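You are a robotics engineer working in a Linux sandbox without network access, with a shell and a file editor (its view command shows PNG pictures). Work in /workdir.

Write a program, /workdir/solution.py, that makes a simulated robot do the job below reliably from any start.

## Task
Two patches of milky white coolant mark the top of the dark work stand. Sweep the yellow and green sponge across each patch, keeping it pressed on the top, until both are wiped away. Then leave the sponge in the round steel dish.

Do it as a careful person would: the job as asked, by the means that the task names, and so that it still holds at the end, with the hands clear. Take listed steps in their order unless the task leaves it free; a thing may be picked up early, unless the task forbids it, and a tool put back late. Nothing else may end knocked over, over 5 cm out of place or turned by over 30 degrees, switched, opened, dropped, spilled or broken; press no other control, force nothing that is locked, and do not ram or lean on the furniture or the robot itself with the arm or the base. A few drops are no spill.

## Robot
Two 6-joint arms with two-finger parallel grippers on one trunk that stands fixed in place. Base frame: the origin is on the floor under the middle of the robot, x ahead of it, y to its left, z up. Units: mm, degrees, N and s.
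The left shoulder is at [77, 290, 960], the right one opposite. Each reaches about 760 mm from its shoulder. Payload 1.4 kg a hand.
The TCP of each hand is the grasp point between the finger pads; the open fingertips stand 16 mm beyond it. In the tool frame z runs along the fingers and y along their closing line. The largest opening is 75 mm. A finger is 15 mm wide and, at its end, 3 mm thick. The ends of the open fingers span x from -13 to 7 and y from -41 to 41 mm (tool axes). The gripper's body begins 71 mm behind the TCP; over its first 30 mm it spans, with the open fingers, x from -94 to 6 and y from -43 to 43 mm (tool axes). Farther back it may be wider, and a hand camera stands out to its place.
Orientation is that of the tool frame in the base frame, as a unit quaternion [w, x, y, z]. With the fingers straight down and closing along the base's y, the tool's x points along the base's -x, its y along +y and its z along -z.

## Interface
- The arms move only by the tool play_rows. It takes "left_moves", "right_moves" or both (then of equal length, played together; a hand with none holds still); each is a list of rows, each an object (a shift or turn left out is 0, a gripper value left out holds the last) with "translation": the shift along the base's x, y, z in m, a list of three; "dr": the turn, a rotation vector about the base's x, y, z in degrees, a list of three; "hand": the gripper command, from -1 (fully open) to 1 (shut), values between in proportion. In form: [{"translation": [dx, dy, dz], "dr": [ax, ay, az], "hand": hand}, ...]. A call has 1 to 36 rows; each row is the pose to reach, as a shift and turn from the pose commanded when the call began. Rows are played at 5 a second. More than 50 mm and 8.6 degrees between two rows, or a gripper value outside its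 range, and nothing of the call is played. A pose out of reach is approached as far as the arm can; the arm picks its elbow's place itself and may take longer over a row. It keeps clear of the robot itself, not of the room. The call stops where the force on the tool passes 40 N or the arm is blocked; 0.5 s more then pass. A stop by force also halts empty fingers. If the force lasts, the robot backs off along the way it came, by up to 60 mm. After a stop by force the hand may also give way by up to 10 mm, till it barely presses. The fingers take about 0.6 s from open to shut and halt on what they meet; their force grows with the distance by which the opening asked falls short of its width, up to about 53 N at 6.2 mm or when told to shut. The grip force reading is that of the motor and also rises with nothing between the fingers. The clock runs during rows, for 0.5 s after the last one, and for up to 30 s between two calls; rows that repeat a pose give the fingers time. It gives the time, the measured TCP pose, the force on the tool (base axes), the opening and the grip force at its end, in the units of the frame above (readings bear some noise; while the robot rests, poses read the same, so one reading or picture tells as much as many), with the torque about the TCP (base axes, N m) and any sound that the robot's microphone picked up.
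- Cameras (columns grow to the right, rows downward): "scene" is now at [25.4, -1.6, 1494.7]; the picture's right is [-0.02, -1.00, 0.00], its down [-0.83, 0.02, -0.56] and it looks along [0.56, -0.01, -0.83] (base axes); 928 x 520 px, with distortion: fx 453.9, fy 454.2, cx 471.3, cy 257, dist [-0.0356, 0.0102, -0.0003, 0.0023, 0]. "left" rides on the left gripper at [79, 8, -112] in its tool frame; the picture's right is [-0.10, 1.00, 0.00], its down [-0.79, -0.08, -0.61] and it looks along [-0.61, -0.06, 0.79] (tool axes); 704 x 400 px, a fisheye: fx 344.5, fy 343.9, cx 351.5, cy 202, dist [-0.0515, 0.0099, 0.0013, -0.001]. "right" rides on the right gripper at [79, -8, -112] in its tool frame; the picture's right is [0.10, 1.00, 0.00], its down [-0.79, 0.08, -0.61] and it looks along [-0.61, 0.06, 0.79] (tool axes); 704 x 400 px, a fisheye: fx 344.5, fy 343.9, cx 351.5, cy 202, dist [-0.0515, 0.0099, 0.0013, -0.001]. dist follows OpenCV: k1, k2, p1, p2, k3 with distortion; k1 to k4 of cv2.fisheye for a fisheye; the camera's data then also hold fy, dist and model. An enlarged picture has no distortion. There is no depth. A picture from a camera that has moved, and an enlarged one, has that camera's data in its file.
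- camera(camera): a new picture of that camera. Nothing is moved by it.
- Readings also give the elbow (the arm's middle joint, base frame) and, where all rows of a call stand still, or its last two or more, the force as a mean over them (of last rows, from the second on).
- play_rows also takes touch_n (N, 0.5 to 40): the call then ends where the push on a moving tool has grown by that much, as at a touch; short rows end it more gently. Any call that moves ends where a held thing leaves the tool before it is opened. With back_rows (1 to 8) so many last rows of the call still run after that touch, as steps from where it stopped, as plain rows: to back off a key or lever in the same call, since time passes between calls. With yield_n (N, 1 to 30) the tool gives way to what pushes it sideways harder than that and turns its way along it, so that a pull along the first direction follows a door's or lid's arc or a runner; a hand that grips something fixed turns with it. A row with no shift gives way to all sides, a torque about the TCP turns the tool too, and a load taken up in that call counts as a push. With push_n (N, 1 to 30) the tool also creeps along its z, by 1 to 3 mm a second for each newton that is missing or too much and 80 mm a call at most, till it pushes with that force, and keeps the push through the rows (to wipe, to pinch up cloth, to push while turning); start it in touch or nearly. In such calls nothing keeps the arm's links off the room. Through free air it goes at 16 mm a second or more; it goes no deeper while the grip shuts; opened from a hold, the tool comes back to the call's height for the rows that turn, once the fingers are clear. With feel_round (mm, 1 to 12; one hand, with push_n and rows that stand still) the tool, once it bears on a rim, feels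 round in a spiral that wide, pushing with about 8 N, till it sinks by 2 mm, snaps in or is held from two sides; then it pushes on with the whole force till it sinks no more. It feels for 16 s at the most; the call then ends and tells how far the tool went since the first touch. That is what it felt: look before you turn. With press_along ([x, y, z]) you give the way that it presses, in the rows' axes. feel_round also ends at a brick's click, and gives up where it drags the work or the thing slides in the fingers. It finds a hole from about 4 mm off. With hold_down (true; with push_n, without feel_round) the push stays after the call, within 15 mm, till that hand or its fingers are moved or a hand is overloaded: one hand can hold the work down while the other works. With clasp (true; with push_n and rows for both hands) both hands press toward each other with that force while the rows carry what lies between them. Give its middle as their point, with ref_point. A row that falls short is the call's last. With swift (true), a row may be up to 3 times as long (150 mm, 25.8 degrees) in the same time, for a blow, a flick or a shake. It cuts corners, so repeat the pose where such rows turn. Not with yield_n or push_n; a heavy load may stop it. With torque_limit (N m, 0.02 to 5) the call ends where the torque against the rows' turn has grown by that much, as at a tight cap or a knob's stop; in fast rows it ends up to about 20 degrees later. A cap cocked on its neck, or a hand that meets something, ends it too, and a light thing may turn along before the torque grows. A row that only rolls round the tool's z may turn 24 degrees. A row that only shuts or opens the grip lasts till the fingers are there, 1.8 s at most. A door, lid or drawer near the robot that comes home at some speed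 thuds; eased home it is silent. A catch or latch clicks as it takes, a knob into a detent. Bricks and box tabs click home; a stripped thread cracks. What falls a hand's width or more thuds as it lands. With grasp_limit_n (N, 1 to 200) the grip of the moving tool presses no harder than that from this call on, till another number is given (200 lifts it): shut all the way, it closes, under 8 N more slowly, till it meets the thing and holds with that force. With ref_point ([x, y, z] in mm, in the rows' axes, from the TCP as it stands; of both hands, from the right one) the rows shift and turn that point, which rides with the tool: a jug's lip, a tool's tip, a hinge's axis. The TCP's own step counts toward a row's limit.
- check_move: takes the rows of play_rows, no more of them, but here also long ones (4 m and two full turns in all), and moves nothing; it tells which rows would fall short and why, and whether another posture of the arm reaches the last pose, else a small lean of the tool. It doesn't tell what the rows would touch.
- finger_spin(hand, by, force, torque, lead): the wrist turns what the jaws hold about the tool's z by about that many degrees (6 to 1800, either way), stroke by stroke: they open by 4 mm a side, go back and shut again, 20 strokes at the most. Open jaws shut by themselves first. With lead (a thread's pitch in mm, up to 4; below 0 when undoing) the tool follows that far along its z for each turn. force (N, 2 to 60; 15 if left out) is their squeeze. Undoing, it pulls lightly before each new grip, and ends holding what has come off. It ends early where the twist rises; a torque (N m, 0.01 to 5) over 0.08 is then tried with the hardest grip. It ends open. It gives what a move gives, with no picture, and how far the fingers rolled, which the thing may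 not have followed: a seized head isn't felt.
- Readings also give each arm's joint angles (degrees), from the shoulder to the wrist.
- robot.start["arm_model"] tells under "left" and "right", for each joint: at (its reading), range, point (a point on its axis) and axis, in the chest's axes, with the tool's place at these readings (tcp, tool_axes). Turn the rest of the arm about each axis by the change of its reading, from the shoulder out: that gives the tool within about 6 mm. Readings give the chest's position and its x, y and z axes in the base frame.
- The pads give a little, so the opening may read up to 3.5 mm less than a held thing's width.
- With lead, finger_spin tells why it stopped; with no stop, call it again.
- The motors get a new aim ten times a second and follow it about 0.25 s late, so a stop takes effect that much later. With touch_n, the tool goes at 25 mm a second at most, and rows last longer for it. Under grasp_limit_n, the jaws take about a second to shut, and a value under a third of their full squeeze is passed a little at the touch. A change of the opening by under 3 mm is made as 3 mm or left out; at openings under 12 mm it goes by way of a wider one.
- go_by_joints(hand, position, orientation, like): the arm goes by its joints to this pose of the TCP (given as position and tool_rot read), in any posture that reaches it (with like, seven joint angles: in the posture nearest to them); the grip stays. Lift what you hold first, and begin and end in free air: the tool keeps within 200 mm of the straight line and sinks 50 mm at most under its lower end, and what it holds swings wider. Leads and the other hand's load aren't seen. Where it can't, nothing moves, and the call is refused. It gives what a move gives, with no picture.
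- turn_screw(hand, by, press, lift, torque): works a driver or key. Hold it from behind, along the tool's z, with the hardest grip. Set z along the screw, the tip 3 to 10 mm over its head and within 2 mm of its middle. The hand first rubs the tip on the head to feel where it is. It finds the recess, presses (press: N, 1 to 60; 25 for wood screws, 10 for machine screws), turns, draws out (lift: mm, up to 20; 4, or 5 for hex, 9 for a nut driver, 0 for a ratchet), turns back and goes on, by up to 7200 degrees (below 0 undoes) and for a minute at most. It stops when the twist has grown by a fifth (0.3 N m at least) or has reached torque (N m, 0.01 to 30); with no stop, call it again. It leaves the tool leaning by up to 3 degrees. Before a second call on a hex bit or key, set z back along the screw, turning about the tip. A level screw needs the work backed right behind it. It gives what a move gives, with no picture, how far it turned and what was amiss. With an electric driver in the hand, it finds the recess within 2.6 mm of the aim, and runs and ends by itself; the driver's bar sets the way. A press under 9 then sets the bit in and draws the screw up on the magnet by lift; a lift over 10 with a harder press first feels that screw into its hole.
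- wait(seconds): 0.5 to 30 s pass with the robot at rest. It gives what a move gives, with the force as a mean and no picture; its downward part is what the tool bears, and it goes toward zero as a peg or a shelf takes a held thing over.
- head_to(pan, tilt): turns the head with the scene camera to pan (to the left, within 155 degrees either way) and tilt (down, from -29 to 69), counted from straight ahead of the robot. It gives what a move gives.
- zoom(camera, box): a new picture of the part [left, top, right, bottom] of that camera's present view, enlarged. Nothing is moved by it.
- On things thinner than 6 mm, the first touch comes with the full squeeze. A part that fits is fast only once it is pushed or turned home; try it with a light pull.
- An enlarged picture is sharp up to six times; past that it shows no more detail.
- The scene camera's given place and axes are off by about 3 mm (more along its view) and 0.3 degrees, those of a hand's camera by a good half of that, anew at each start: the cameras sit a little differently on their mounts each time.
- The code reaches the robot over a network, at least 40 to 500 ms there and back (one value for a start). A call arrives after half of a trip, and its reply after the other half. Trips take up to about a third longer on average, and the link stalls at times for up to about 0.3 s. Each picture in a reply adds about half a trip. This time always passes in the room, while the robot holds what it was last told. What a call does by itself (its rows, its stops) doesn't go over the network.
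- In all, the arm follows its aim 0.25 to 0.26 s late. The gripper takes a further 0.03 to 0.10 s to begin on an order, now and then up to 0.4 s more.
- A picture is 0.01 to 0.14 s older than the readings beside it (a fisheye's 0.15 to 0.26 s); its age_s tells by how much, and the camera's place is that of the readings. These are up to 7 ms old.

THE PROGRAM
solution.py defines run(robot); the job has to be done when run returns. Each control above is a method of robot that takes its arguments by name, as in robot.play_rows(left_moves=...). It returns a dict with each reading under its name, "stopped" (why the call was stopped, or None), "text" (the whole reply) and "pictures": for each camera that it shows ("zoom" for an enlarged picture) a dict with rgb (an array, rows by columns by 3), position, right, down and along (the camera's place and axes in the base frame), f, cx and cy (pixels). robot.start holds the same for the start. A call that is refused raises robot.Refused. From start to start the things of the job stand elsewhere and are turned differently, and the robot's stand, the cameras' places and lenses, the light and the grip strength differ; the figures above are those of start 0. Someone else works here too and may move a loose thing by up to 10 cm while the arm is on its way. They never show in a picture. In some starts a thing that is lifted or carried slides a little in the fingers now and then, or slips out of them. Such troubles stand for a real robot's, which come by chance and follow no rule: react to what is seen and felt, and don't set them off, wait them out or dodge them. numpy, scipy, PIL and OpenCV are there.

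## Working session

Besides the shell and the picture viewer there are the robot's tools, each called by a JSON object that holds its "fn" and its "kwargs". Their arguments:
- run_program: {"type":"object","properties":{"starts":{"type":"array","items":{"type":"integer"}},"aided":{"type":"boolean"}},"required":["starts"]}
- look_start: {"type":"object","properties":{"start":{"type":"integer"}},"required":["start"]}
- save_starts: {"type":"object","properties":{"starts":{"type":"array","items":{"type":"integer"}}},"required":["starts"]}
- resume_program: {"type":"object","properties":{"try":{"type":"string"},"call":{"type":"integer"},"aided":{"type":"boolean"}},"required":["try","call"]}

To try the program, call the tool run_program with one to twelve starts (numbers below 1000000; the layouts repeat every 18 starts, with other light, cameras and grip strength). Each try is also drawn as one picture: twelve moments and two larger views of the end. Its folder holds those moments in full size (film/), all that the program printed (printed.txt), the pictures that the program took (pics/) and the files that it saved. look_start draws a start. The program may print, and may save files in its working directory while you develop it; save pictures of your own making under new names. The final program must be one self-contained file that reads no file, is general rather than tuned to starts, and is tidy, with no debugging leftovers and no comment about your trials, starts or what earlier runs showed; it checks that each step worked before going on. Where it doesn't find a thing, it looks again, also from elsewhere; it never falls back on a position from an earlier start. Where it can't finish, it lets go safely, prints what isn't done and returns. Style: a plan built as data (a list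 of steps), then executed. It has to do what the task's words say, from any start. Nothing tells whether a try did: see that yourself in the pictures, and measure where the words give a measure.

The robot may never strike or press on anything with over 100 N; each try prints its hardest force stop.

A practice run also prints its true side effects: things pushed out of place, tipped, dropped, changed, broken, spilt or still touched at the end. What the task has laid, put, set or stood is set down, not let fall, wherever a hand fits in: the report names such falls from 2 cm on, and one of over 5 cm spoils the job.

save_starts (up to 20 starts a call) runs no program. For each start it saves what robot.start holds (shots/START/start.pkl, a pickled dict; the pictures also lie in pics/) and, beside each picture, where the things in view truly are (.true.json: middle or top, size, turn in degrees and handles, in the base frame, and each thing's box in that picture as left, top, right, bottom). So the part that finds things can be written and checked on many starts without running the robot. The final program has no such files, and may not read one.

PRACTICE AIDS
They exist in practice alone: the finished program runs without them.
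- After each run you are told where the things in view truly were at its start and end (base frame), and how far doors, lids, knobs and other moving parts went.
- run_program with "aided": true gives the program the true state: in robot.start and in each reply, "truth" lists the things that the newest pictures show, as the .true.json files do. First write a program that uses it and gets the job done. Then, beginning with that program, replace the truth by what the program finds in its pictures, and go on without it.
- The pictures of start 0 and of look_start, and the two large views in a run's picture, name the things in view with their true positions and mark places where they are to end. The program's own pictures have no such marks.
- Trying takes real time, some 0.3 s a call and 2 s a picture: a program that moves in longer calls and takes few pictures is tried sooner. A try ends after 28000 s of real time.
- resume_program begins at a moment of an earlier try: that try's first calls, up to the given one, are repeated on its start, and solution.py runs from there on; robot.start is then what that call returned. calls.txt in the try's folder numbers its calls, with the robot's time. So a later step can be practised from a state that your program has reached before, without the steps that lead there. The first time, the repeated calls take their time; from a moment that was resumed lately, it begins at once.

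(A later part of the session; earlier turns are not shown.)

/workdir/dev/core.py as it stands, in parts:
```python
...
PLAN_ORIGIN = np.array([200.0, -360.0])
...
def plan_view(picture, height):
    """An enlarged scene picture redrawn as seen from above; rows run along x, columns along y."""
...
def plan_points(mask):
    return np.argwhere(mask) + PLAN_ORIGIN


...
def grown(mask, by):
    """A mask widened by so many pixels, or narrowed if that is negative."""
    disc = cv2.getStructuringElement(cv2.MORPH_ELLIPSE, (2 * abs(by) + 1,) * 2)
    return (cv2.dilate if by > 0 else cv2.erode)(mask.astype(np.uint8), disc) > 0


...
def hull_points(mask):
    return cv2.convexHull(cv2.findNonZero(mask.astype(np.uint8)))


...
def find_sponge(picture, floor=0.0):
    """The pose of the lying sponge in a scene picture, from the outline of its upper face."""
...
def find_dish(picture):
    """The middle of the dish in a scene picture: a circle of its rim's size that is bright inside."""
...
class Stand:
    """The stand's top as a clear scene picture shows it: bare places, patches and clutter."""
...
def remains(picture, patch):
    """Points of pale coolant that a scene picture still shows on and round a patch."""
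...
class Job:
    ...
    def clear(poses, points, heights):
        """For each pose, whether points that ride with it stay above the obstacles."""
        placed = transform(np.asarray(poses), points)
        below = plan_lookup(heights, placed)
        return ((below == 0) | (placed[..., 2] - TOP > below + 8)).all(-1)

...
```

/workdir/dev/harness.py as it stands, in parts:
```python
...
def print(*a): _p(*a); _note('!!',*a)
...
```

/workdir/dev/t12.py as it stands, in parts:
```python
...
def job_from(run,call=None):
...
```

View /workdir/view/c.jpg

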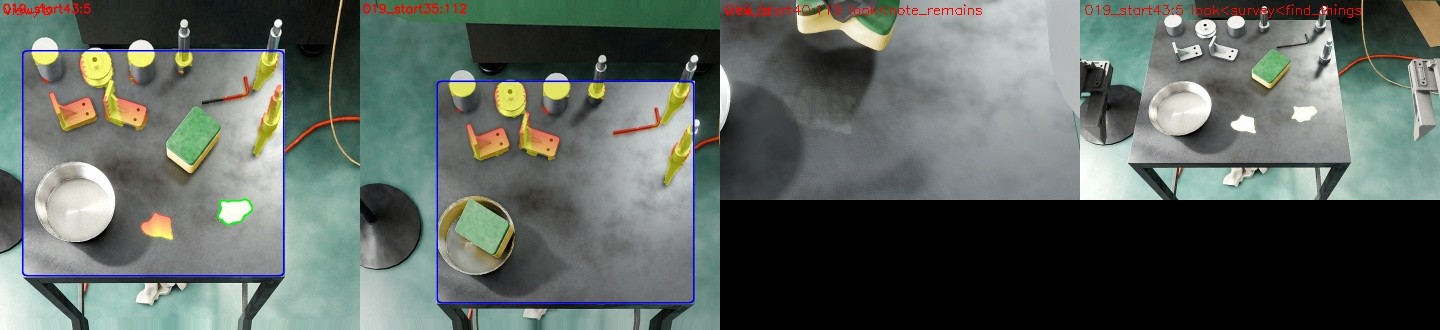

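```bash
cd /workdir && cat > dev/t19.py <<'EOF'
import sys; sys.path.insert(0,'dev')
import core
from core import *
import pickle,glob,os
F=[]
def feat(region,view,bare,known):
    ring=grown(region,18)&~grown(region,12)&~known
    if region.sum()>8000 or not (ring&bare).any(): return 0
    inside,around=view[region].mean(0),view[bare].mean(0)
    lift=inside.mean()-np.median(view[ring&bare])
    if lift<20: return 0
    h=hull_points(region); (_,_),rad=cv2.minEnclosingCircle(h)
    F.append((plan_points(region).mean(0),(ring&bare).sum()/ring.sum(),inside[2]/inside[1]/(around[2]/around[1]),inside.mean(),lift,region.sum(),region.sum()/cv2.contourArea(h),region.sum()/(np.pi*rad**2)))
    return 0
Stand._patch_score=staticmethod(feat)
cache='dev/zooms.pkl'; Z=pickle.load(open(cache,'rb')) if os.path.exists(cache) else {}
for d in sorted(glob.glob('runs/0[01][1-9]_*')+glob.glob('runs/0[2-9][0-9]_*')):
    if d in Z or int(d[5:8])<7 or int(d[5:8]) in(12,13,14,15) or not os.path.exists(d+'/log.pkl'): continue
    log=pickle.load(open(d+'/log.pkl','rb')); z=[l[2] for l in log if l[0]=='zoom']
    if z: Z[d]=z[0]['pictures']['zoom']
pickle.dump(Z,open(cache,'wb'))
if __name__=='__main__':
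  P,N=[],[]; seen=set()
  for d,p in Z.items():
    s=d.split('start')[1]
    if s in seen: continue
    seen.add(s); F.clear(); S=Stand(p,find_dish(p),find_sponge(p)); c=plan_points(S.inset>0).mean(0); n=0
    for f in F:
        real=min(np.linalg.norm(f[0]-c-o) for o in((-123,-8),(-92,-159)))<30; n+=real
        (P if real else N).append((s,)+f[1:])
    if n!=2: print('count',s,n)
  np.set_printoptions(precision=2,suppress=True,linewidth=150)
  A=np.array([x[1:] for x in P]); print(len(seen),'ring blue mean lift area solid circ'); print(A.min(0),np.median(A,0),A.max(0),sep='\n')
  for x in sorted(N,key=lambda x:-x[1])[:8]: print(x[0],np.array(x[1:]))
EOF
python dev/t19.py; python - <<'EOF'
import sys; sys.path.insert(0,'/workdir/dev')
from t12 import *
J=job_from('019_start40'); log=pickle.load(open('runs/019_start40/log.pkl','rb')); ims=[]
for l in log:
    if l[0]=='zoom' and 'note_remains' in l[1]['who']:
        p=l[2]['pictures']['zoom']; v=plan_view(p,0).astype(np.uint8)[...,::-1].copy(); c=np.rint(plan_points(J.patches[1]).mean(0)-PLAN_ORIGIN).astype(int)
        w=v.copy(); r=(remains(p,J.patches[1])-PLAN_ORIGIN).astype(int); w[r[:,0],r[:,1]]=(0,0,255); cv2.drawContours(w,cv2.findContours(J.patches[1].astype(np.uint8),0,1)[0],-1,(0,255,0),1)
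        for x in (v,w): ims.append(cv2.resize(x[c[0]-60:c[0]+60,c[1]-60:c[1]+60][::-1,::-1],None,fx=2.6,fy=2.6,interpolation=cv2.INTER_CUBIC))
cv2.imwrite('view/a.jpg',np.hstack(ims))
EOF
```

```text
29 ring blue mean lift area solid circ
[   1.      0.96  194.89   59.34 1311.      0.79    0.48]
[   1.      0.97  223.89  106.9  1594.5     0.93    0.57]
[   1.      1.    252.29  141.37 1639.      0.96    0.59]
18 [   0.91    1.01  171.36   90.44 1701.      0.71    0.35]
24 [   0.91    1.    171.3    88.65 1704.      0.71    0.36]
38 [   0.9     0.99  163.62   90.5  1533.      0.7     0.37]
38 [   0.9     0.99  155.49   82.68 1418.      0.74    0.44]
10 [   0.9     0.99  186.78   90.68 1412.      0.69    0.43]
8 [   0.87    1.    182.75   90.81 1752.      0.76    0.38]
33 [   0.87    1.    192.56  100.08 1416.      0.72    0.43]
17 [   0.87    1.    173.4    84.41 1683.      0.71    0.37]
```

View /workdir/view/a.jpg

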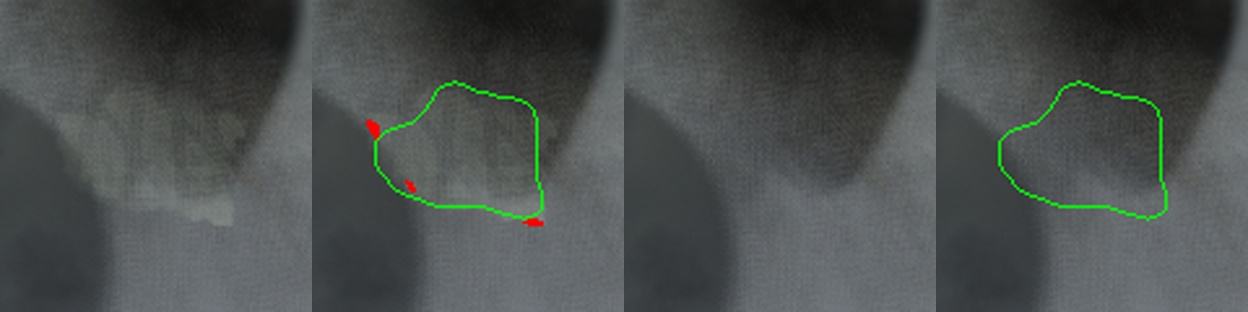

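```bash
cd /workdir && wc -l dev/core.py && sed -n 1,420p dev/core.py
```

```text
1086 dev/core.py
"""Wipe the two coolant patches off the work stand with the sponge, then leave it in the dish.

Lengths are in mm, angles in degrees and forces in N. A pose is a 4 x 4 matrix in the base frame.
"""
from collections import namedtuple
from itertools import product

import cv2
import numpy as np
from scipy import ndimage
from scipy.optimize import least_squares
from scipy.spatial.transform import Rotation

# Sizes of the furniture and of the things of the job.
TOP = 720.0
SPONGE_LENGTH, SPONGE_WIDTH, SPONGE_HEIGHT = 95.0, 65.0, 32.0
SPONGE_CORNER, SPONGE_GREEN = 7.5, 4.0
DISH_RADIUS, DISH_HEIGHT, DISH_FLOOR = 74.0, 42.0, 15.0
TALLEST = 90

# The plan view covers what the arms can reach, at one pixel a millimetre.
PLAN_ORIGIN = np.array([200.0, -360.0])
PLAN_SHAPE = (660, 720)

# Points on the outside of the gripper and of its camera, in the tool frame.
GRIPPER = np.array(
    [(x, y, -71) for x in (-94, -60, -27, 6) for y in (-58, -30, 0, 30, 58)]
    + [(x, y, -30) for x in (-45, -20, 6) for y in (-52, 52)]
    + [(x, y, -97) for x in (64, 94) for y in (-22, 0, 22)]
    + [(x, y, -127) for x in (64, 94) for y in (-22, 0, 22)], float)
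OPEN_FINGERS = np.array([(x, side * y, z) for y, z in ((40, 16), (45, -8))
                         for x in (-13, 7) for side in (-1, 1)], float)
FINGERTIP = np.array([7.0, 0.0, 16.0])
TIP_HEIGHT = 12.0
OPEN, PINCH, SHUT = -1.0, 0.2, 0.9

# Stages of the way down to a grasp, as distances from it along the fingers.
HOVER, POISED, CENTRED, ENTERED = 60.0, 42.0, 34.0, 11.0

# Elbow angles: the arm is steady down to the first one, and still of some use down to the second.
EASY_BEND, LEAST_BEND = 55.0, 30.0

UP = np.array([0.0, 0.0, 1.0])
DIRECTIONS = np.array([(np.cos(a), np.sin(a)) for a in np.radians(np.arange(0, 360, 5))])


class Trouble(Exception):
    """A step did not work out; the message says what was seen or felt."""


# ---------------------------------------------------------------------------------- geometry

def make_pose(position, rotation=np.eye(3)):
    pose = np.eye(4)
    pose[:3, :3], pose[:3, 3] = rotation, position
    return pose


def turn(vector):
    return Rotation.from_rotvec(vector, degrees=True).as_matrix()


def turn_between(a, b):
    """The rotation vector, in base axes, that takes pose a to pose b."""
    return Rotation.from_matrix(b[:3, :3] @ a[:3, :3].T).as_rotvec(degrees=True)


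def pointing_down(yaw, pitch):
    """Fingers down, leaned away from the hand's camera by pitch."""
    return turn(UP * yaw) @ turn([0, 180 - pitch, 0])


def heading(pose):
    return np.degrees(np.arctan2(-pose[0, 1], pose[1, 1]))


def shifted(pose, shift):
    return make_pose(pose[:3, 3] + shift, pose[:3, :3])


def backed_off(tool, distance):
    return shifted(tool, -distance * tool[:3, 2])


def lying_at(xy, yaw, floor=0.0):
    """The pose of the sponge as it lies flat: origin in its middle, x along its length."""
    return make_pose([xy[0], xy[1], TOP + floor + SPONGE_HEIGHT / 2], turn(UP * yaw))


def transform(poses, points):
    return points @ np.swapaxes(poses[..., :3, :3], -1, -2) + poses[..., None, :3, 3]


def path_between(a, b, step, least=0):
    """Poses along the straight way from a to b; the wrist never turns round through the back."""
    swing = heading(b) - heading(a)
    lean = turn_between(a, make_pose(b[:3, 3], turn(-UP * swing) @ b[:3, :3]))
    shift = b[:3, 3] - a[:3, 3]
    count = int(max(np.linalg.norm(shift) / step, (abs(swing) + np.linalg.norm(lean)) / 6, least)) + 1
    return [make_pose(a[:3, 3] + s * shift, turn(UP * s * swing) @ turn(s * lean) @ a[:3, :3])
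            for s in np.arange(1, count + 1) / count]


def sponge_outline(height):
    """Points round the sponge at a height over its middle, in its own frame."""
    arc = np.radians(np.linspace(0, 90, 7))
    corner = (np.array([SPONGE_LENGTH, SPONGE_WIDTH]) / 2
              + SPONGE_CORNER * (np.c_[np.cos(arc), np.sin(arc)] - 1))
    ring = np.vstack([corner * signs for signs in product((1, -1), repeat=2)])
    return np.c_[ring, np.full(len(ring), height)]


SPONGE = np.vstack([sponge_outline(SPONGE_HEIGHT / 2), sponge_outline(-SPONGE_HEIGHT / 2)])
SPONGE_FACE = np.vstack([sponge_outline(SPONGE_HEIGHT / 2 - down) for down in (0, SPONGE_GREEN)])
SPONGE_SOLE = np.array([(x, y, -SPONGE_HEIGHT / 2)
                        for x in np.linspace(-0.5, 0.5, 7) * SPONGE_LENGTH
                        for y in np.linspace(-0.5, 0.5, 5) * SPONGE_WIDTH])


class Kinematics:
    """One arm's model, to judge many tool poses at once before any of them is tried."""

    def __init__(self, start, side):
        model = start["arm_model"][side]
        chest = make_pose(start["chest position"], np.array(start["chest axes"]).T)
        used = np.linalg.norm(model["axis"], axis=1) > 0.5
        self.rest = np.array(model["at"])[used]
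        self.limits = np.array(model["range"])[used] + [7, -7]
        self.points = transform(chest, np.array(model["point"])[used])
        self.axes = np.array(model["axis"])[used] @ chest[:3, :3].T
        self.tool = chest @ make_pose(model["tcp"], np.array(model["tool_axes"]).T)
        self.base = self.points[0, :2]

    def bearing(self, point):
        """The direction from the shoulder to a point, in the plan."""
        return np.degrees(np.arctan2(point[1] - self.base[1], point[0] - self.base[0]))

    def forward(self, angles):
        """Tool poses, and the places and axes of the joints, for rows of joint angles."""
        frames = np.tile(np.eye(4), (len(angles), 1, 1))
        places, axes = [], []
        for point, axis, change in zip(self.points, self.axes, (angles - self.rest).T):
            places.append(frames[:, :3, :3] @ point + frames[:, :3, 3])
            axes.append(frames[:, :3, :3] @ axis)
            joint = np.tile(np.eye(4), (len(angles), 1, 1))
            joint[:, :3, :3] = turn(change[:, None] * axis)
            joint[:, :3, 3] = point - joint[:, :3, :3] @ point
            frames = frames @ joint
        return frames @ self.tool, np.stack(places, 1), np.stack(axes, 1)

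    def solve(self, goals):
        """The elbow's angle for each pose, or 0 if that is not reached well inside the joints'
        ranges; and the joints' places."""
        goals = np.asarray(goals)
        angles = np.tile([20.0, 50.0, 80.0, 40.0, 90.0, 0.0], (len(goals), 1))
        for _ in range(20):
            tools, places, axes = self.forward(angles)
            twist = Rotation.from_matrix(goals[:, :3, :3] @ tools[:, :3, :3].swapaxes(1, 2))
            miss = np.c_[goals[:, :3, 3] - tools[:, :3, 3], 200 * twist.as_rotvec()]
            effect = np.dstack([np.cross(axes, tools[:, None, :3, 3] - places), 200 * axes])
            step = np.degrees(np.linalg.solve(effect @ effect.swapaxes(1, 2) + 200 * np.eye(6),
                                              effect @ miss[..., None])[..., 0])
            angles += step / np.maximum(1, np.abs(step).max(1, keepdims=True) / 25)
            angles[:, 2] = np.maximum(angles[:, 2], 20)
        angles[:, 5] = (angles[:, 5] + 180) % 360 - 180
        inside = ((angles > self.limits[:, 0]) & (angles < self.limits[:, 1])).all(1)
        return angles[:, 2] * (inside & (np.linalg.norm(miss, axis=1) < 2)), places


# ------------------------------------------------------------------------------------ seeing

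def camera_axes(picture):
    return np.column_stack([picture["right"], picture["down"], picture["along"]])


def intrinsics(picture):
    return np.array([[picture["f"], 0, picture["cx"]],
                     [0, picture.get("fy", picture["f"]), picture["cy"]], [0, 0, 1.0]])


def sight_lines(picture, points):
    """Where points lie on the camera's ideal image plane, one unit ahead of it."""
    local = (np.atleast_2d(points) - picture["position"]) @ camera_axes(picture)
    return local[:, :2] / local[:, 2:]


def fisheye_pixels(picture, points):
    return cv2.fisheye.distortPoints(sight_lines(picture, points)[:, None], intrinsics(picture),
                                     np.array(picture["dist"], float))[:, 0]


def plan_view(picture, height):
    """An enlarged scene picture redrawn as seen from above; rows run along x, columns along y."""
    corner = np.r_[PLAN_ORIGIN, TOP + height] - picture["position"]
    warp = intrinsics(picture) @ camera_axes(picture).T @ np.c_[[0, 1, 0], [1, 0, 0], corner]
    return cv2.warpPerspective(picture["rgb"].astype(np.float32), warp, PLAN_SHAPE[::-1],
                               flags=cv2.INTER_LINEAR | cv2.WARP_INVERSE_MAP,
                               borderMode=cv2.BORDER_REPLICATE)


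def plan_points(mask):
    return np.argwhere(mask) + PLAN_ORIGIN


def plan_lookup(plan, points):
    cells = np.clip(np.rint(points[..., :2] - PLAN_ORIGIN), 0, np.array(PLAN_SHAPE) - 1)
    return plan[cells[..., 0].astype(int), cells[..., 1].astype(int)]


def plan_shadow(picture, points):
    """The part of the plan view that a convex body hides from the scene camera."""
    eye = picture["position"]
    cells = eye[:2] + (points - eye)[:, :2] * (eye[2] - TOP) / (eye[2] - points[:, 2:]) - PLAN_ORIGIN
    return convex_mask(cells[:, ::-1], PLAN_SHAPE)


def grown(mask, by):
    """A mask widened by so many pixels, or narrowed if that is negative."""
    disc = cv2.getStructuringElement(cv2.MORPH_ELLIPSE, (2 * abs(by) + 1,) * 2)
    return (cv2.dilate if by > 0 else cv2.erode)(mask.astype(np.uint8), disc) > 0


def blobs(mask, least):
    count, labels, stats, _ = cv2.connectedComponentsWithStats(mask.astype(np.uint8), None, 4)
    return [labels == k for k in range(1, count) if stats[k, cv2.CC_STAT_AREA] >= least]


def hull_points(mask):
    return cv2.convexHull(cv2.findNonZero(mask.astype(np.uint8)))


def convex_mask(pixels, shape):
    hull = cv2.convexHull(np.rint(pixels).astype(np.int32))
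    return cv2.fillConvexPoly(np.zeros(shape, np.uint8), hull, 1) > 0


def gradient(image, blur=1.2):
    smooth = cv2.GaussianBlur(image, (0, 0), blur)
    return cv2.Sobel(smooth, -1, 1, 0) / 8, cv2.Sobel(smooth, -1, 0, 1) / 8


def sharpness(image):
    """The strength of crisp edges; the soft borders of shadows and glare hardly count."""
    return np.hypot(*gradient(image)) - np.hypot(*gradient(image, 4))


def greenness(rgb):
    """By how much each pixel is greener than a grey one of this camera could be; teal gives 0."""
    r, g, b = np.moveaxis(cv2.GaussianBlur(rgb.astype(np.float32), (0, 0), 1.0), 2, 0)
    excess = g - np.maximum(r, b)
    cast = np.clip(np.median(excess / (g + 25)), -0.01, 0.03)
    return (excess - (cast + 0.04) * g) * (b - r < 0.5 * (g - r))


def sponge_green(rgb):
    """The mask of the sponge's scouring face, which stays a little green even where it glares.
    Its yellow is no guide: bright light bleaches it."""
    return greenness(rgb) > 8


def find_sponge(picture, floor=0.0):
    """The pose of the lying sponge in a scene picture, from the outline of its upper face."""
    green = sponge_green(plan_view(picture, floor + SPONGE_HEIGHT - 2))
    for face in blobs(grown(grown(green, -2), 2), 4000):
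        (column, row), sides, angle = cv2.minAreaRect(hull_points(face))
        if abs(max(sides) - SPONGE_LENGTH) < 14 and abs(min(sides) - SPONGE_WIDTH) < 12:
            return lying_at(PLAN_ORIGIN + [row, column], (sides[0] > sides[1]) * 90 - angle, floor)
    return None


def find_dish(picture):
    """The middle of the dish in a scene picture: a circle of its rim's size that is bright inside."""
    grey = plan_view(picture, DISH_HEIGHT).mean(2)
    gx, gy = gradient(grey)
    strength = gx ** 2 + gy ** 2 + 6 ** 2
    y, x = np.mgrid[-80:81, -80:81]
    radius = np.hypot(x, y) + 1e-6
    ring = np.exp(-0.5 * ((radius - DISH_RADIUS) / 1.5) ** 2)
    ring /= ring.sum() * radius ** 2
    rim = (cv2.filter2D((gx ** 2 - gy ** 2) / strength, -1, ring * (x ** 2 - y ** 2))
           + cv2.filter2D(2 * gx * gy / strength, -1, ring * 2 * x * y))
    rim[cv2.blur(grey, (101, 101)) < 0.9 * np.median(grey)] = 0
    best = np.unravel_index(rim.argmax(), rim.shape)
    return PLAN_ORIGIN + best if rim[best] > 0.22 else None


class Stand:
    """The stand's top as a clear scene picture shows it: bare places, patches and clutter."""

    def __init__(self, picture, dish, sponge, patches=()):
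        view = plan_view(picture, 0)
        smooth = ~grown(sharpness(view).max(2) > 4, 1)
        tint = cv2.blur((view[..., 1] - view[..., 0]) / (view[..., 1] + 20), (5, 5))
        cores = blobs(grown(smooth & (tint < np.median(tint[200:450, 200:520]) + 0.06), -8), 20000)
        if not cores:
            raise Trouble("the stand's top is not in view")
        outline = cv2.boxPoints(cv2.minAreaRect(hull_points(max(cores, key=np.sum))))
        top = grown(convex_mask(outline, PLAN_SHAPE), 8)
        self.inset = ndimage.distance_transform_edt(top)
        rim = np.array([(*(dish + DISH_RADIUS * (0.85 + 0.15 * up) * way), TOP + up * DISH_HEIGHT)
                        for way in DIRECTIONS for up in (0, 1)])
        known = grown(plan_shadow(picture, rim) | plan_shadow(picture, transform(sponge, SPONGE)), 6)
        regions = blobs(grown(grown(smooth & top & ~known, -2), 2), 400)
        bare = max(regions, key=np.sum)
        if not patches:
            scores = np.array([self._patch_score(region, view, bare, known) for region in regions])
            patches = [grown(regions[k], 5) for k in np.argsort(-scores)[:2] if scores[k] > 0.95]
        self.patches = patches
        covered = ~bare & ~known
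        for patch in patches:
            covered &= ~grown(patch, 8)
        self.clutter = self._heights(picture, grown(grown(covered, -3), 2))
        # Low marks right beside the sponge and the dish are the borders of their shadows.
        self.clutter[grown(known, 35) & (self.clutter < 50)] = 0

    @staticmethod
    def _patch_score(region, view, bare, known):
        """A patch is pale, creamier than the top and flat: bare top lies all round it."""
        ring = grown(region, 18) & ~grown(region, 12) & ~known
        if region.sum() > 8000 or not (ring & bare).any():
            return 0
        inside, around = view[region].mean(0), view[bare].mean(0)
        if inside.mean() < np.median(view[ring & bare]) + 20:
            return 0
        blueness = inside[2] / inside[1] / (around[2] / around[1])
        return (ring & bare).sum() / ring.sum() + 10 * (0.985 - blueness)

    def _heights(self, picture, covered):
        """How tall a thing standing at each place could be and still fit into the covered pixels."""
        eye = picture["position"]
        foot = (eye[:2] - PLAN_ORIGIN)[::-1]
        heights = np.zeros(PLAN_SHAPE, np.float32)
        standing = covered & (self.inset > 4)
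        for height in range(10, TALLEST + 1, 10):
            heights[standing] = height
            scale = (eye[2] - TOP) / (eye[2] - TOP - height)
            standing &= cv2.warpAffine(grown(covered, 2).astype(np.uint8),
                                       np.c_[scale * np.eye(2), (1 - scale) * foot],
                                       PLAN_SHAPE[::-1], borderValue=1,
                                       flags=cv2.INTER_NEAREST | cv2.WARP_INVERSE_MAP) > 0
        return heights


def remains(picture, patch):
    """Points of pale coolant that a scene picture still shows on and round a patch."""
    view = plan_view(picture, 0).mean(2)
    edges = np.hypot(*gradient(view)) > 6
    lift = cv2.GaussianBlur(view, (0, 0), 1.0)
    lift -= cv2.morphologyEx(lift, cv2.MORPH_OPEN, np.ones((71, 71), np.uint8))
    area = grown(patch, 10)
    level = np.percentile(lift[grown(patch, 20) & ~area], 50)
    pale = grown(edges, 2) & area & (lift > level + 20)
    return plan_points(sum(blobs(pale, 8), np.zeros(PLAN_SHAPE)))


def fit_sponge(picture, guess, leeway):
    """The sponge's pose that explains its green outline in a hand picture, or None if none does.
    The guess is taken to be right within the leeway."""
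    zone = SPONGE_FACE + np.sign(SPONGE_FACE) * [leeway, leeway, 0]
    zone, core = (convex_mask(fisheye_pixels(picture, transform(guess, points)),
                              picture["rgb"].shape[:2]) for points in (zone, 0.8 * SPONGE_FACE))
    green = grown(grown(sponge_green(picture["rgb"]) & zone, -3), 3)
    parts = [part for part in blobs(green, 1200) if (part & core).any()]
    if not parts:
        return None
    outline = cv2.fisheye.undistortPoints(hull_points(sum(parts)).astype(float),
                                          intrinsics(picture), np.array(picture["dist"], float))
    seen = (outline[:, 0] @ DIRECTIONS.T).max(0)

    def pose_of(x):
        return make_pose(x[:3], turn([x[3], x[4], 0]) @ turn(UP * x[5]))

    def misfit(x):
        drawn = (sight_lines(picture, transform(pose_of(x), SPONGE_FACE)) @ DIRECTIONS.T).max(0)
        return np.r_[picture["f"] * (drawn - seen), 0.3 * x[3:5]]

    fit = least_squares(misfit, np.r_[guess[:3, 3], 0, 0, heading(guess)], loss="soft_l1")
    fit = least_squares(misfit, fit.x, loss="cauchy")
    good = np.percentile(np.abs(fit.fun), 70) < 2.0 and np.hypot(*fit.x[3:5]) < 14
    return pose_of(fit.x) if good else None


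def find_jaws(picture, expected):
    """How many columns from the expected pixel the nearly shut jaws end, against the green face."""
    left, top = np.rint(expected).astype(int) - [36, 12]
    window = greenness(picture["rgb"])[top:top + 36, left:left + 73]
    tips = []
    for finger in blobs(grown(grown(window < 0.4 * np.percentile(window[:10], 20), -1), 1), 60):
        rows, columns = np.nonzero(finger)
        if finger[-1].any() and not finger[0].any():
            tips.append((left + columns[rows < rows.min() + 8].mean(), rows.min()))
    if len(tips) != 2 or np.abs(np.subtract(*tips) * [0.25, 1]).max() > 6:
        return None
    return (tips[0][0] + tips[1][0]) / 2 - expected[0]


def find_sponge_end(picture, jaws):
    """The row of a hand picture in which the green face ends that runs out from the jaws."""
    column, row = np.rint(jaws).astype(int)
    green = sponge_green(picture["rgb"])[:row, column - 20:column + 20].mean(1) > 0.4
    runs = blobs(grown(grown(green[:, None], 3), -3), 25)
    return int(max(runs, key=np.sum).argmax()) if runs else None


# ------------------------------------------------------------------------------------ moving

class Link:
    """The robot, with its latest readings."""

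    def __init__(self, robot):
        self.robot, self.now = robot, robot.start

    def call(self, control, **arguments):
        try:
            reply = getattr(self.robot, control)(**arguments)
        except self.robot.Refused as refusal:
            raise Trouble(f"{control} was refused: {refusal}") from refusal
        if "left_position" in reply:
            self.now = reply
        return reply
```

```bash
cd /workdir && sed -n 420,860p dev/core.py
```

```text
        return reply

    def picture(self, camera):
        return self.call("camera", camera=camera)["pictures"][camera]


class Hand:
    """One arm. Its joints are soft, so `aim` is the commanded pose and `pose` the measured one."""

    def __init__(self, link, side):
        self.link, self.side = link, side
        self.model = Kinematics(link.now, side)
        self.outward = 1 if side == "left" else -1
        self.aim = self.pose
        self.camera_error = None

    def reading(self, name):
        return self.link.now[f"{self.side}_{name}"]

    @property
    def pose(self):
        w, x, y, z = self.reading("tool_rot")
        return make_pose(self.reading("position"), Rotation.from_quat([x, y, z, w]).as_matrix())

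    @property
    def support(self):
        """The upward force on the tool."""
        return self.reading("contact_force")[2]

    @property
    def squeezing(self):
        return self.reading("grip_force") > 2.5 and 15 < self.reading("finger_gap") < 60

    def picture(self):
        picture = self.link.picture(self.side)
        if self.camera_error is None:
            return picture
        return dict(picture, position=picture["position"] - self.camera_error * camera_axes(picture)[:, 0])

    def pixel_of(self, picture, point):
        """Where a point of the tool frame lies in this hand's picture."""
        return fisheye_pixels(picture, transform(self.pose, np.array([point], float)))[0]

    def calibrate_camera(self):
        """Over the sponge, learns from the shut fingers how far the camera sits to one side."""
        self.grip(SHUT)
        picture = self.picture()
        miss = find_jaws(picture, self.pixel_of(picture, FINGERTIP))
        if miss is not None:
            reach = np.linalg.norm(transform(self.pose, FINGERTIP[None]) - picture["position"])
            self.camera_error = miss * reach / picture["f"]
        self.grip(OPEN)

    def play(self, poses, grip=None):
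        """Runs through the poses and returns why the robot stopped early, or None."""
        for first in range(0, len(poses), 36):
            part = poses[first:first + 36]
            rows = [{"translation": ((pose[:3, 3] - self.aim[:3, 3]) / 1000).tolist(),
                     "dr": turn_between(self.aim, pose).tolist()} for pose in part]
            if grip is not None:
                rows = [dict(row, hand=grip) for row in rows]
            stopped = self.link.call("play_rows", **{f"{self.side}_moves": rows})["stopped"]
            self.aim = self.pose if stopped else part[-1]
            if stopped:
                return stopped
        return None

    def way_to(self, goal, step):
        """Poses up to a goal. They lie closer together as the elbow straightens, because there
        the hand strays from its readings when it is hurried."""
        way = [self.aim] + path_between(self.aim, goal, step)
        bends = np.maximum(self.model.solve(way)[0], LEAST_BEND)
        changes = np.abs(np.diff(6.5 / np.sin(np.radians(bends) / 2)))
        return [pose for a, b, change in zip(way, way[1:], changes)
                for pose in path_between(a, b, step + 1, change)]

    def move(self, goal, step=25, rest=0):
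        """Moves the aim to the goal. A sponge that yields in the jaws is reported as lost, so
        such a stop counts only if the squeeze has gone too."""
        for _ in range(4):
            stopped = self.play(self.way_to(goal, step) + [goal] * rest)
            if not (stopped and "left the tool" in stopped and self.squeezing):
                break
        if stopped:
            raise Trouble(f"the {self.side} arm {stopped}")
        if np.linalg.norm(self.pose[:3, 3] - goal[:3, 3]) > 90:
            self.aim = self.pose
            raise Trouble(f"the {self.side} arm fell short of its goal")

    def relax(self):
        """Takes the sideways strain out of the joints, so that the hand does not spring when freed."""
        strain = (self.aim - self.pose)[:3, 3] * [1, 1, 0]
        if np.linalg.norm(strain) > 15:
            self.move(shifted(self.aim, -strain), 13)

    def lack(self, goal):
        """What the measured position lacks to a goal, along the goal's tool axes."""
        return (goal - self.pose)[:3, 3] @ goal[:3, :3]

    def settle(self, goal, within, tries=6):
        """Shifts the aim until the measured pose is at the goal, within so much along each axis."""
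        for _ in range(tries):
            twist = turn_between(self.pose, goal)
            if (np.abs(self.lack(goal)) < within).all() and np.linalg.norm(twist) < 2:
                return
            self.move(make_pose((self.aim + goal - self.pose)[:3, 3],
                                turn(twist) @ self.aim[:3, :3]), 12)

    def creep(self, goal):
        """Goes along the fingers to the goal in short steps, each only while the jaws are centred:
        over a longer way the joints' friction would lead them astray."""
        for _ in range(40):
            ahead, across, deeper = self.lack(goal)
            if deeper < 1.5:
                return
            step = [0.6 * ahead * (abs(ahead) > 4), 0.7 * across, deeper * (abs(across) < 1.5)]
            self.move(shifted(self.aim, goal[:3, :3] @ np.clip(step, -4, 4)), rest=1)
        raise Trouble(f"the {self.side} hand does not get down to the sponge")

    def lower(self, level, force, deepest):
        """Lowers the tool near a level until it bears with that force or is so far below it;
        returns the force reading in free air."""
        self.move(shifted(self.aim, -UP * 2), rest=2)
        unloaded = self.support
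        for _ in range(20):
            self.move(shifted(self.aim, -UP * 3), rest=2)
            depth = level - self.pose[2, 3]
            if depth > deepest or (self.support - unloaded > force and depth > -7):
                break
        return unloaded

    def grip(self, command):
        """Sets the jaws. The yielding sponge can end such a call early, so it is repeated."""
        for _ in range(4):
            if not self.play([self.aim] * 5, grip=command):
                return

    def rise(self, height):
        """Takes the TCP up to a height over the top, drawing in if the arm is nearly stretched."""
        here = self.pose
        lift = TOP + height - here[2, 3]
        if lift <= 0:
            return
        axes = turn(UP * self.model.bearing(here[:2, 3]))
        goals = [shifted(here, axes @ [-drawn, 0, lift]) for drawn in range(0, 91, 15)]
        self.move(goals[int(np.minimum(self.model.solve(goals)[0], EASY_BEND).argmax())])

    def park(self, aside=0):
        """Takes the empty hand up and out of the scene camera's view of the stand."""
        goal = make_pose([240, self.outward * (285 + aside), 1000], pointing_down(0, 5))
        if np.linalg.norm(self.pose[:3, 3] - goal[:3, 3]) > 30:
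            self.rise(TALLEST + 50)
            self.move(goal, 35)


# How the sponge is held: the tool's pose in the sponge's frame; the shift and the tilt by which
# the arm's readings differ from the scene; and the row where the sponge ends in the hand's picture.
Hold = namedtuple("Hold", "hand grasp shift tilt end")


def grasp_leaning(pitch):
    """The tool's pose, in the sponge's frame, with the jaws across the middle of its width."""
    rotation = pointing_down(0, pitch)
    pads = rotation @ [0, 0, FINGERTIP[2] - 10]
    height = TIP_HEIGHT - SPONGE_HEIGHT / 2 - (rotation @ FINGERTIP)[2]
    return make_pose([3 - pads[0], 0, height], rotation)


# A leaning hand reaches farther; the best compromise comes first.
GRASPS = [grasp_leaning(pitch) for pitch in (25, 20, 30, 15)]


# ----------------------------------------------------------------------------------- the job

class Job:
    """What is known about the stand, and the actions that the plan's steps are made of."""

    def __init__(self, robot):
        self.link = Link(robot)
        self.hands = [Hand(self.link, side) for side in ("left", "right")]
        self.head = None
        self.scene = None
        self.stand = self.dish = self.sponge = self.hold = None
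        self.patches = []
        self.unwiped = []

    # Looking.

    def aim_head(self, pan=0, tilt=58):
        if self.head != (pan, tilt):
            self.link.call("head_to", pan=pan, tilt=tilt)
            self.head, self.scene = (pan, tilt), self.link.picture("scene")

    def look(self, low=PLAN_ORIGIN + 20, high=PLAN_ORIGIN + PLAN_SHAPE - 20):
        """An enlarged scene picture of the top between two corners."""
        corners = [(x, y, TOP) for x in (low[0], high[0]) for y in (low[1], high[1])]
        pixels = (sight_lines(self.scene, np.array(corners)) * self.scene["f"]
                  + [self.scene["cx"], self.scene["cy"]])
        pixels = np.clip(pixels, 0, self.scene["rgb"].shape[1::-1])
        box = [int(value) for value in (*pixels.min(0), *pixels.max(0))]
        return self.link.call("zoom", camera="scene", box=box)["pictures"]["zoom"]

    def survey(self):
        """With both hands empty and aside, finds the dish, the sponge, the patches and the clutter."""
        missing = None
        for pan, tilt, aside in ((0, 58, 0), (12, 52, 0), (-12, 64, 35), (0, 46, 35)):
            for hand in self.hands:
                hand.park(aside)
            self.aim_head(pan, tilt)
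            picture = self.look()
            dish, sponge = find_dish(picture), find_sponge(picture)
            if dish is None or sponge is None:
                missing = "the dish" if dish is None else "the sponge"
                continue
            self.dish, self.sponge = dish, sponge
            raised = find_sponge(picture, DISH_FLOOR)
            if raised is not None and np.linalg.norm(raised[:2, 3] - dish) < DISH_RADIUS / 2:
                self.sponge = raised
            self.stand = Stand(picture, dish, self.sponge, self.patches)
            if len(self.stand.patches) == 2:
                self.patches = sorted(self.stand.patches, key=lambda patch: patch.any(0).argmax())
                return
            missing = "a patch"
        raise Trouble(f"{missing} was not found from any view")

    def dish_has_moved(self):
        """Looks for the dish anew round where it was, and notes where it is."""
        dish = find_dish(self.look(self.dish - 200, self.dish + 200))
        if dish is None or np.linalg.norm(dish - self.dish) > 125:
            return False
        moved = np.linalg.norm(dish - self.dish) > 6
        self.dish = dish
        return moved

    # Judging poses.

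    def obstacles(self, margin, with_dish=True):
        """The heights of the things on the top, widened by a margin."""
        heights = self.stand.clutter.copy()
        if with_dish:
            middle = np.rint(self.dish - PLAN_ORIGIN).astype(int)[::-1].tolist()
            disc = cv2.circle(np.zeros_like(heights), middle, int(DISH_RADIUS), DISH_HEIGHT, -1)
            heights = np.maximum(heights, disc)
        return cv2.dilate(heights, cv2.getStructuringElement(cv2.MORPH_ELLIPSE,
                                                             (2 * margin + 1,) * 2))

    @staticmethod
    def clear(poses, points, heights):
        """For each pose, whether points that ride with it stay above the obstacles."""
        placed = transform(np.asarray(poses), points)
        below = plan_lookup(heights, placed)
        return ((below == 0) | (placed[..., 2] - TOP > below + 8)).all(-1)

    def bends(self, hand, tools, heights):
        """For each row of tool poses, the straightest that the elbow gets; 0 if one of the poses
        is out of reach or makes the gripper touch something."""
        tools = np.asarray(tools)
        fine = self.clear(tools, GRIPPER, heights).all(1)
        bends = np.zeros(tools.shape[:2])
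        if fine.any():
            bends[fine] = hand.model.solve(tools[fine].reshape(-1, 4, 4))[0].reshape(fine.sum(), -1)
        return bends.min(1)

    def easiest(self, hand, tools, heights):
        """The index of the first row of tool poses that is easily reached, else of the one that
        stretches the arm least; None if none is reached."""
        bends = np.minimum(self.bends(hand, tools, heights), EASY_BEND)
        return int(bends.argmax()) if bends.max() > LEAST_BEND else None

    def best_grasp(self, hand, places):
        """The first grasp that easily works on the sponge at any of the places, and the sponge's
        poses for which it does, each turned away from the shoulder if possible; or None."""
        heights, narrow, poses = self.obstacles(10), self.obstacles(4), []
        for place in places:
            away = np.cos(np.radians(heading(place) - hand.model.bearing(place[:2, 3]))) > 0
            poses += [place @ make_pose(np.zeros(3), turn(UP * half))
                      for half in ((0, 180) if away else (180, 0))]
        for grasp in GRASPS if poses else ():
            tools = np.array(poses)[:, None] @ [grasp, backed_off(grasp, HOVER)]
            fine = ((self.bends(hand, tools, heights) >= EASY_BEND)
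                    & self.clear(tools[:, 0], OPEN_FINGERS, narrow))
            if fine.any():
                return grasp, np.array(poses)[fine]
        return None

    def tool_for(self, sponge):
        """The tool pose, as the arm reads it, that brings the held sponge to a pose."""
        hold = self.hold
        return make_pose(sponge[:3, 3] + hold.shift, hold.tilt @ sponge[:3, :3]) @ hold.grasp

    def held_pose(self):
        """Where the held sponge is in the scene."""
        pose = self.hold.hand.pose @ np.linalg.inv(self.hold.grasp)
        return make_pose(pose[:3, 3] - self.hold.shift, self.hold.tilt.T @ pose[:3, :3])

    def reaches(self, target):
        """Whether the sponge, as it is held, can easily be worked with all round a point."""
        model = self.hold.hand.model
        above = lying_at(target, model.bearing(target), DISH_HEIGHT)
        return model.solve([self.tool_for(above @ make_pose([25, 0, 0]))])[0][0] >= EASY_BEND

    def free_places(self):
        """Poses in which the held sponge can be set down well on the top, clear of everything."""
        grid = np.zeros(PLAN_SHAPE, bool)
        grid[::20, ::20] = True
        spots = plan_points(grid & (self.stand.inset > 75))
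        for points in self.unwiped:
            spots = spots[np.linalg.norm(spots - points.mean(0), axis=1) > 80]
        places = np.array([lying_at(xy, yaw) for yaw in range(-90, 91, 15) for xy in spots])
        places = places[self.clear(places, SPONGE_SOLE, self.obstacles(22))]
        tools = [[self.tool_for(shifted(place, UP * up)) for up in (0, 40)] for place in places]
        places = places[self.bends(self.hold.hand, tools, self.obstacles(15)) >= EASY_BEND]
        if not len(places):
            raise Trouble("there is no free place for the sponge")
        return places

    def efforts(self, places):
        """How far each place is from the held sponge, a degree of turn counting as a millimetre."""
        here = self.held_pose()
        return np.array([np.linalg.norm((place - here)[:2, 3]) + abs(heading(place) - heading(here))
                         for place in places])

    # Handling the sponge.

    @staticmethod
    def approach(hand, tool):
        """Brings the empty hand over the clutter and down to a pose near the sponge."""
        hand.move(shifted(tool, turn(UP * hand.model.bearing(tool[:2, 3])) @ [-40, 0, 70]), 35)
        hand.move(tool)

    @staticmethod
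    def sight(hand, expected, leeway):
        """The sponge's pose by the hand's camera; it has to lie about as expected."""
        sponge = fit_sponge(hand.picture(), expected, leeway + 8)
        if (sponge is None or np.linalg.norm((sponge - expected)[:3, 3]) > leeway
                or abs(heading(np.linalg.inv(expected) @ sponge)) > 15):
            raise Trouble("the sponge does not lie as it was seen")
        return sponge

    def line_up(self, hand, sponge, grasp):
        """Lowers the open jaws round the sponge by the hand's camera; returns the sponge's pose."""
        sponge = self.sight(hand, sponge, 32)
        hand.settle(backed_off(sponge @ grasp, POISED), (4, 3, 3))
        if hand.camera_error is None:
            hand.calibrate_camera()
        for distance in (CENTRED, ENTERED, 0):
            sponge = self.sight(hand, sponge, 12)
            hand.creep(backed_off(sponge @ grasp, distance))
        return self.sight(hand, sponge, 12)

    @staticmethod
    def sponge_end(hand):
        picture = hand.picture()
        end = find_sponge_end(picture, hand.pixel_of(picture, (12, 0, 0)))
        if end is None or not hand.squeezing:
            raise Trouble("the sponge is not between the jaws")
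        return end

    def pick_up(self, hand):
        """Takes the sponge from where the last survey saw it; False if the jaws do not reach it."""
        found = self.best_grasp(hand, [self.sponge])
        if found is None:
            return False
        grasp, (planned, *_) = found
        self.approach(hand, backed_off(planned @ grasp, HOVER))
        sponge = self.line_up(hand, planned, grasp)
        hand.grip(PINCH)
        self.hold = Hold(hand, np.linalg.inv(sponge) @ hand.pose, (sponge - planned)[:3, 3],
                         sponge[:3, :3] @ turn(-UP * heading(sponge)), self.sponge_end(hand))
        self.lift(25)
        self.check_hold()
        return True

    def plan_draw(self, hand):
        """A tool pose with the fingertips on the sponge's face, and the shift that takes the
        sponge well inside the reach of the jaws; None if there is no way."""
        bearing = hand.model.bearing(self.sponge[:2, 3])
        tools = []
        for along, pitch in product((8, -8), range(20, 51, 5)):
            lean = pointing_down(bearing, pitch)
            touch = self.sponge[:3, 3] + turn(UP * bearing) @ [along, 0, SPONGE_HEIGHT / 2]
            tools.append(make_pose(touch - lean @ FINGERTIP, lean))
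        best = self.easiest(hand, [(tool, shifted(tool, UP * 28)) for tool in tools],
                            self.obstacles(10))
        if best is None:
            return None
        heights = self.obstacles(4)
        for distance, veer in product(range(25, 226, 25), (0, -25, 25, -50, 50, -90, 90)):
            way = turn(UP * (bearing + veer)) @ [-1, 0, 0]
            shifts = [way * gone for gone in np.linspace(20, distance + 30, 8)]
            places = [shifted(self.sponge, shift) for shift in shifts]
            if (self.clear(places, SPONGE_SOLE, heights).all()
                    and self.clear([shifted(tools[best], shift) for shift in shifts], GRIPPER,
                                   heights).all()
                    and plan_lookup(self.stand.inset, places[-1][:3, 3]) > 70
                    and self.best_grasp(hand, [shifted(self.sponge, way * distance)])):
                return tools[best], shifts[-1]
        return None

    def draw_nearer(self, hand):
        """Presses the fingertips on the sponge and slides it to where the jaws can take it;
        False if there is no way to do so."""
        found = self.plan_draw(hand)
        if found is None:
            return False
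        tool, shift = found
        self.approach(hand, shifted(tool, UP * 28))
        tool = shifted(tool, (self.sight(hand, self.sponge, 32) - self.sponge)[:3, 3])
        hand.grip(PINCH)
        hand.settle(shifted(tool, UP * 11), (4, 4, 4))
        hand.lower(tool[2, 3], force=3.0, deepest=4)
        hand.move(shifted(hand.aim, shift), 8, rest=1)
        hand.move(shifted(hand.aim, UP * 50), 10)
        hand.grip(OPEN)
        return True

    def check_hold(self):
        """Makes sure that the sponge still sits in the jaws as it did."""
        before, end = self.hold.end, self.sponge_end(self.hold.hand)
        if abs(end - before) > 20:
            self.hold = self.hold._replace(end=end)
            raise Trouble("the sponge has shifted in the jaws")

    def lift(self, height):
        """Raises the held sponge until its underside is so high over the top."""
        hand = self.hold.hand
        rise = TOP + height + SPONGE_HEIGHT / 2 - self.held_pose()[2, 3]
        if rise > 4:
            hand.relax()
            hand.settle(shifted(hand.pose, UP * rise), (20, 20, 6), tries=2)

    def carry(self, place, least_height=25):
        """Carries the sponge to above a place, no higher than the things on the way demand."""
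        hand, heights = self.hold.hand, self.obstacles(15)
        here = self.held_pose()
        here = lying_at(here[:2, 3], heading(here))
        for height in range(least_height, TALLEST + 30, 10):
            way = np.array(path_between(shifted(here, UP * (height - 8)),
                                        shifted(place, UP * (height - 8)), 15))
            if (self.clear(way[2:], SPONGE_SOLE, heights).all()
                    and self.clear(way[2:] @ self.hold.grasp, GRIPPER, heights).all()):
```

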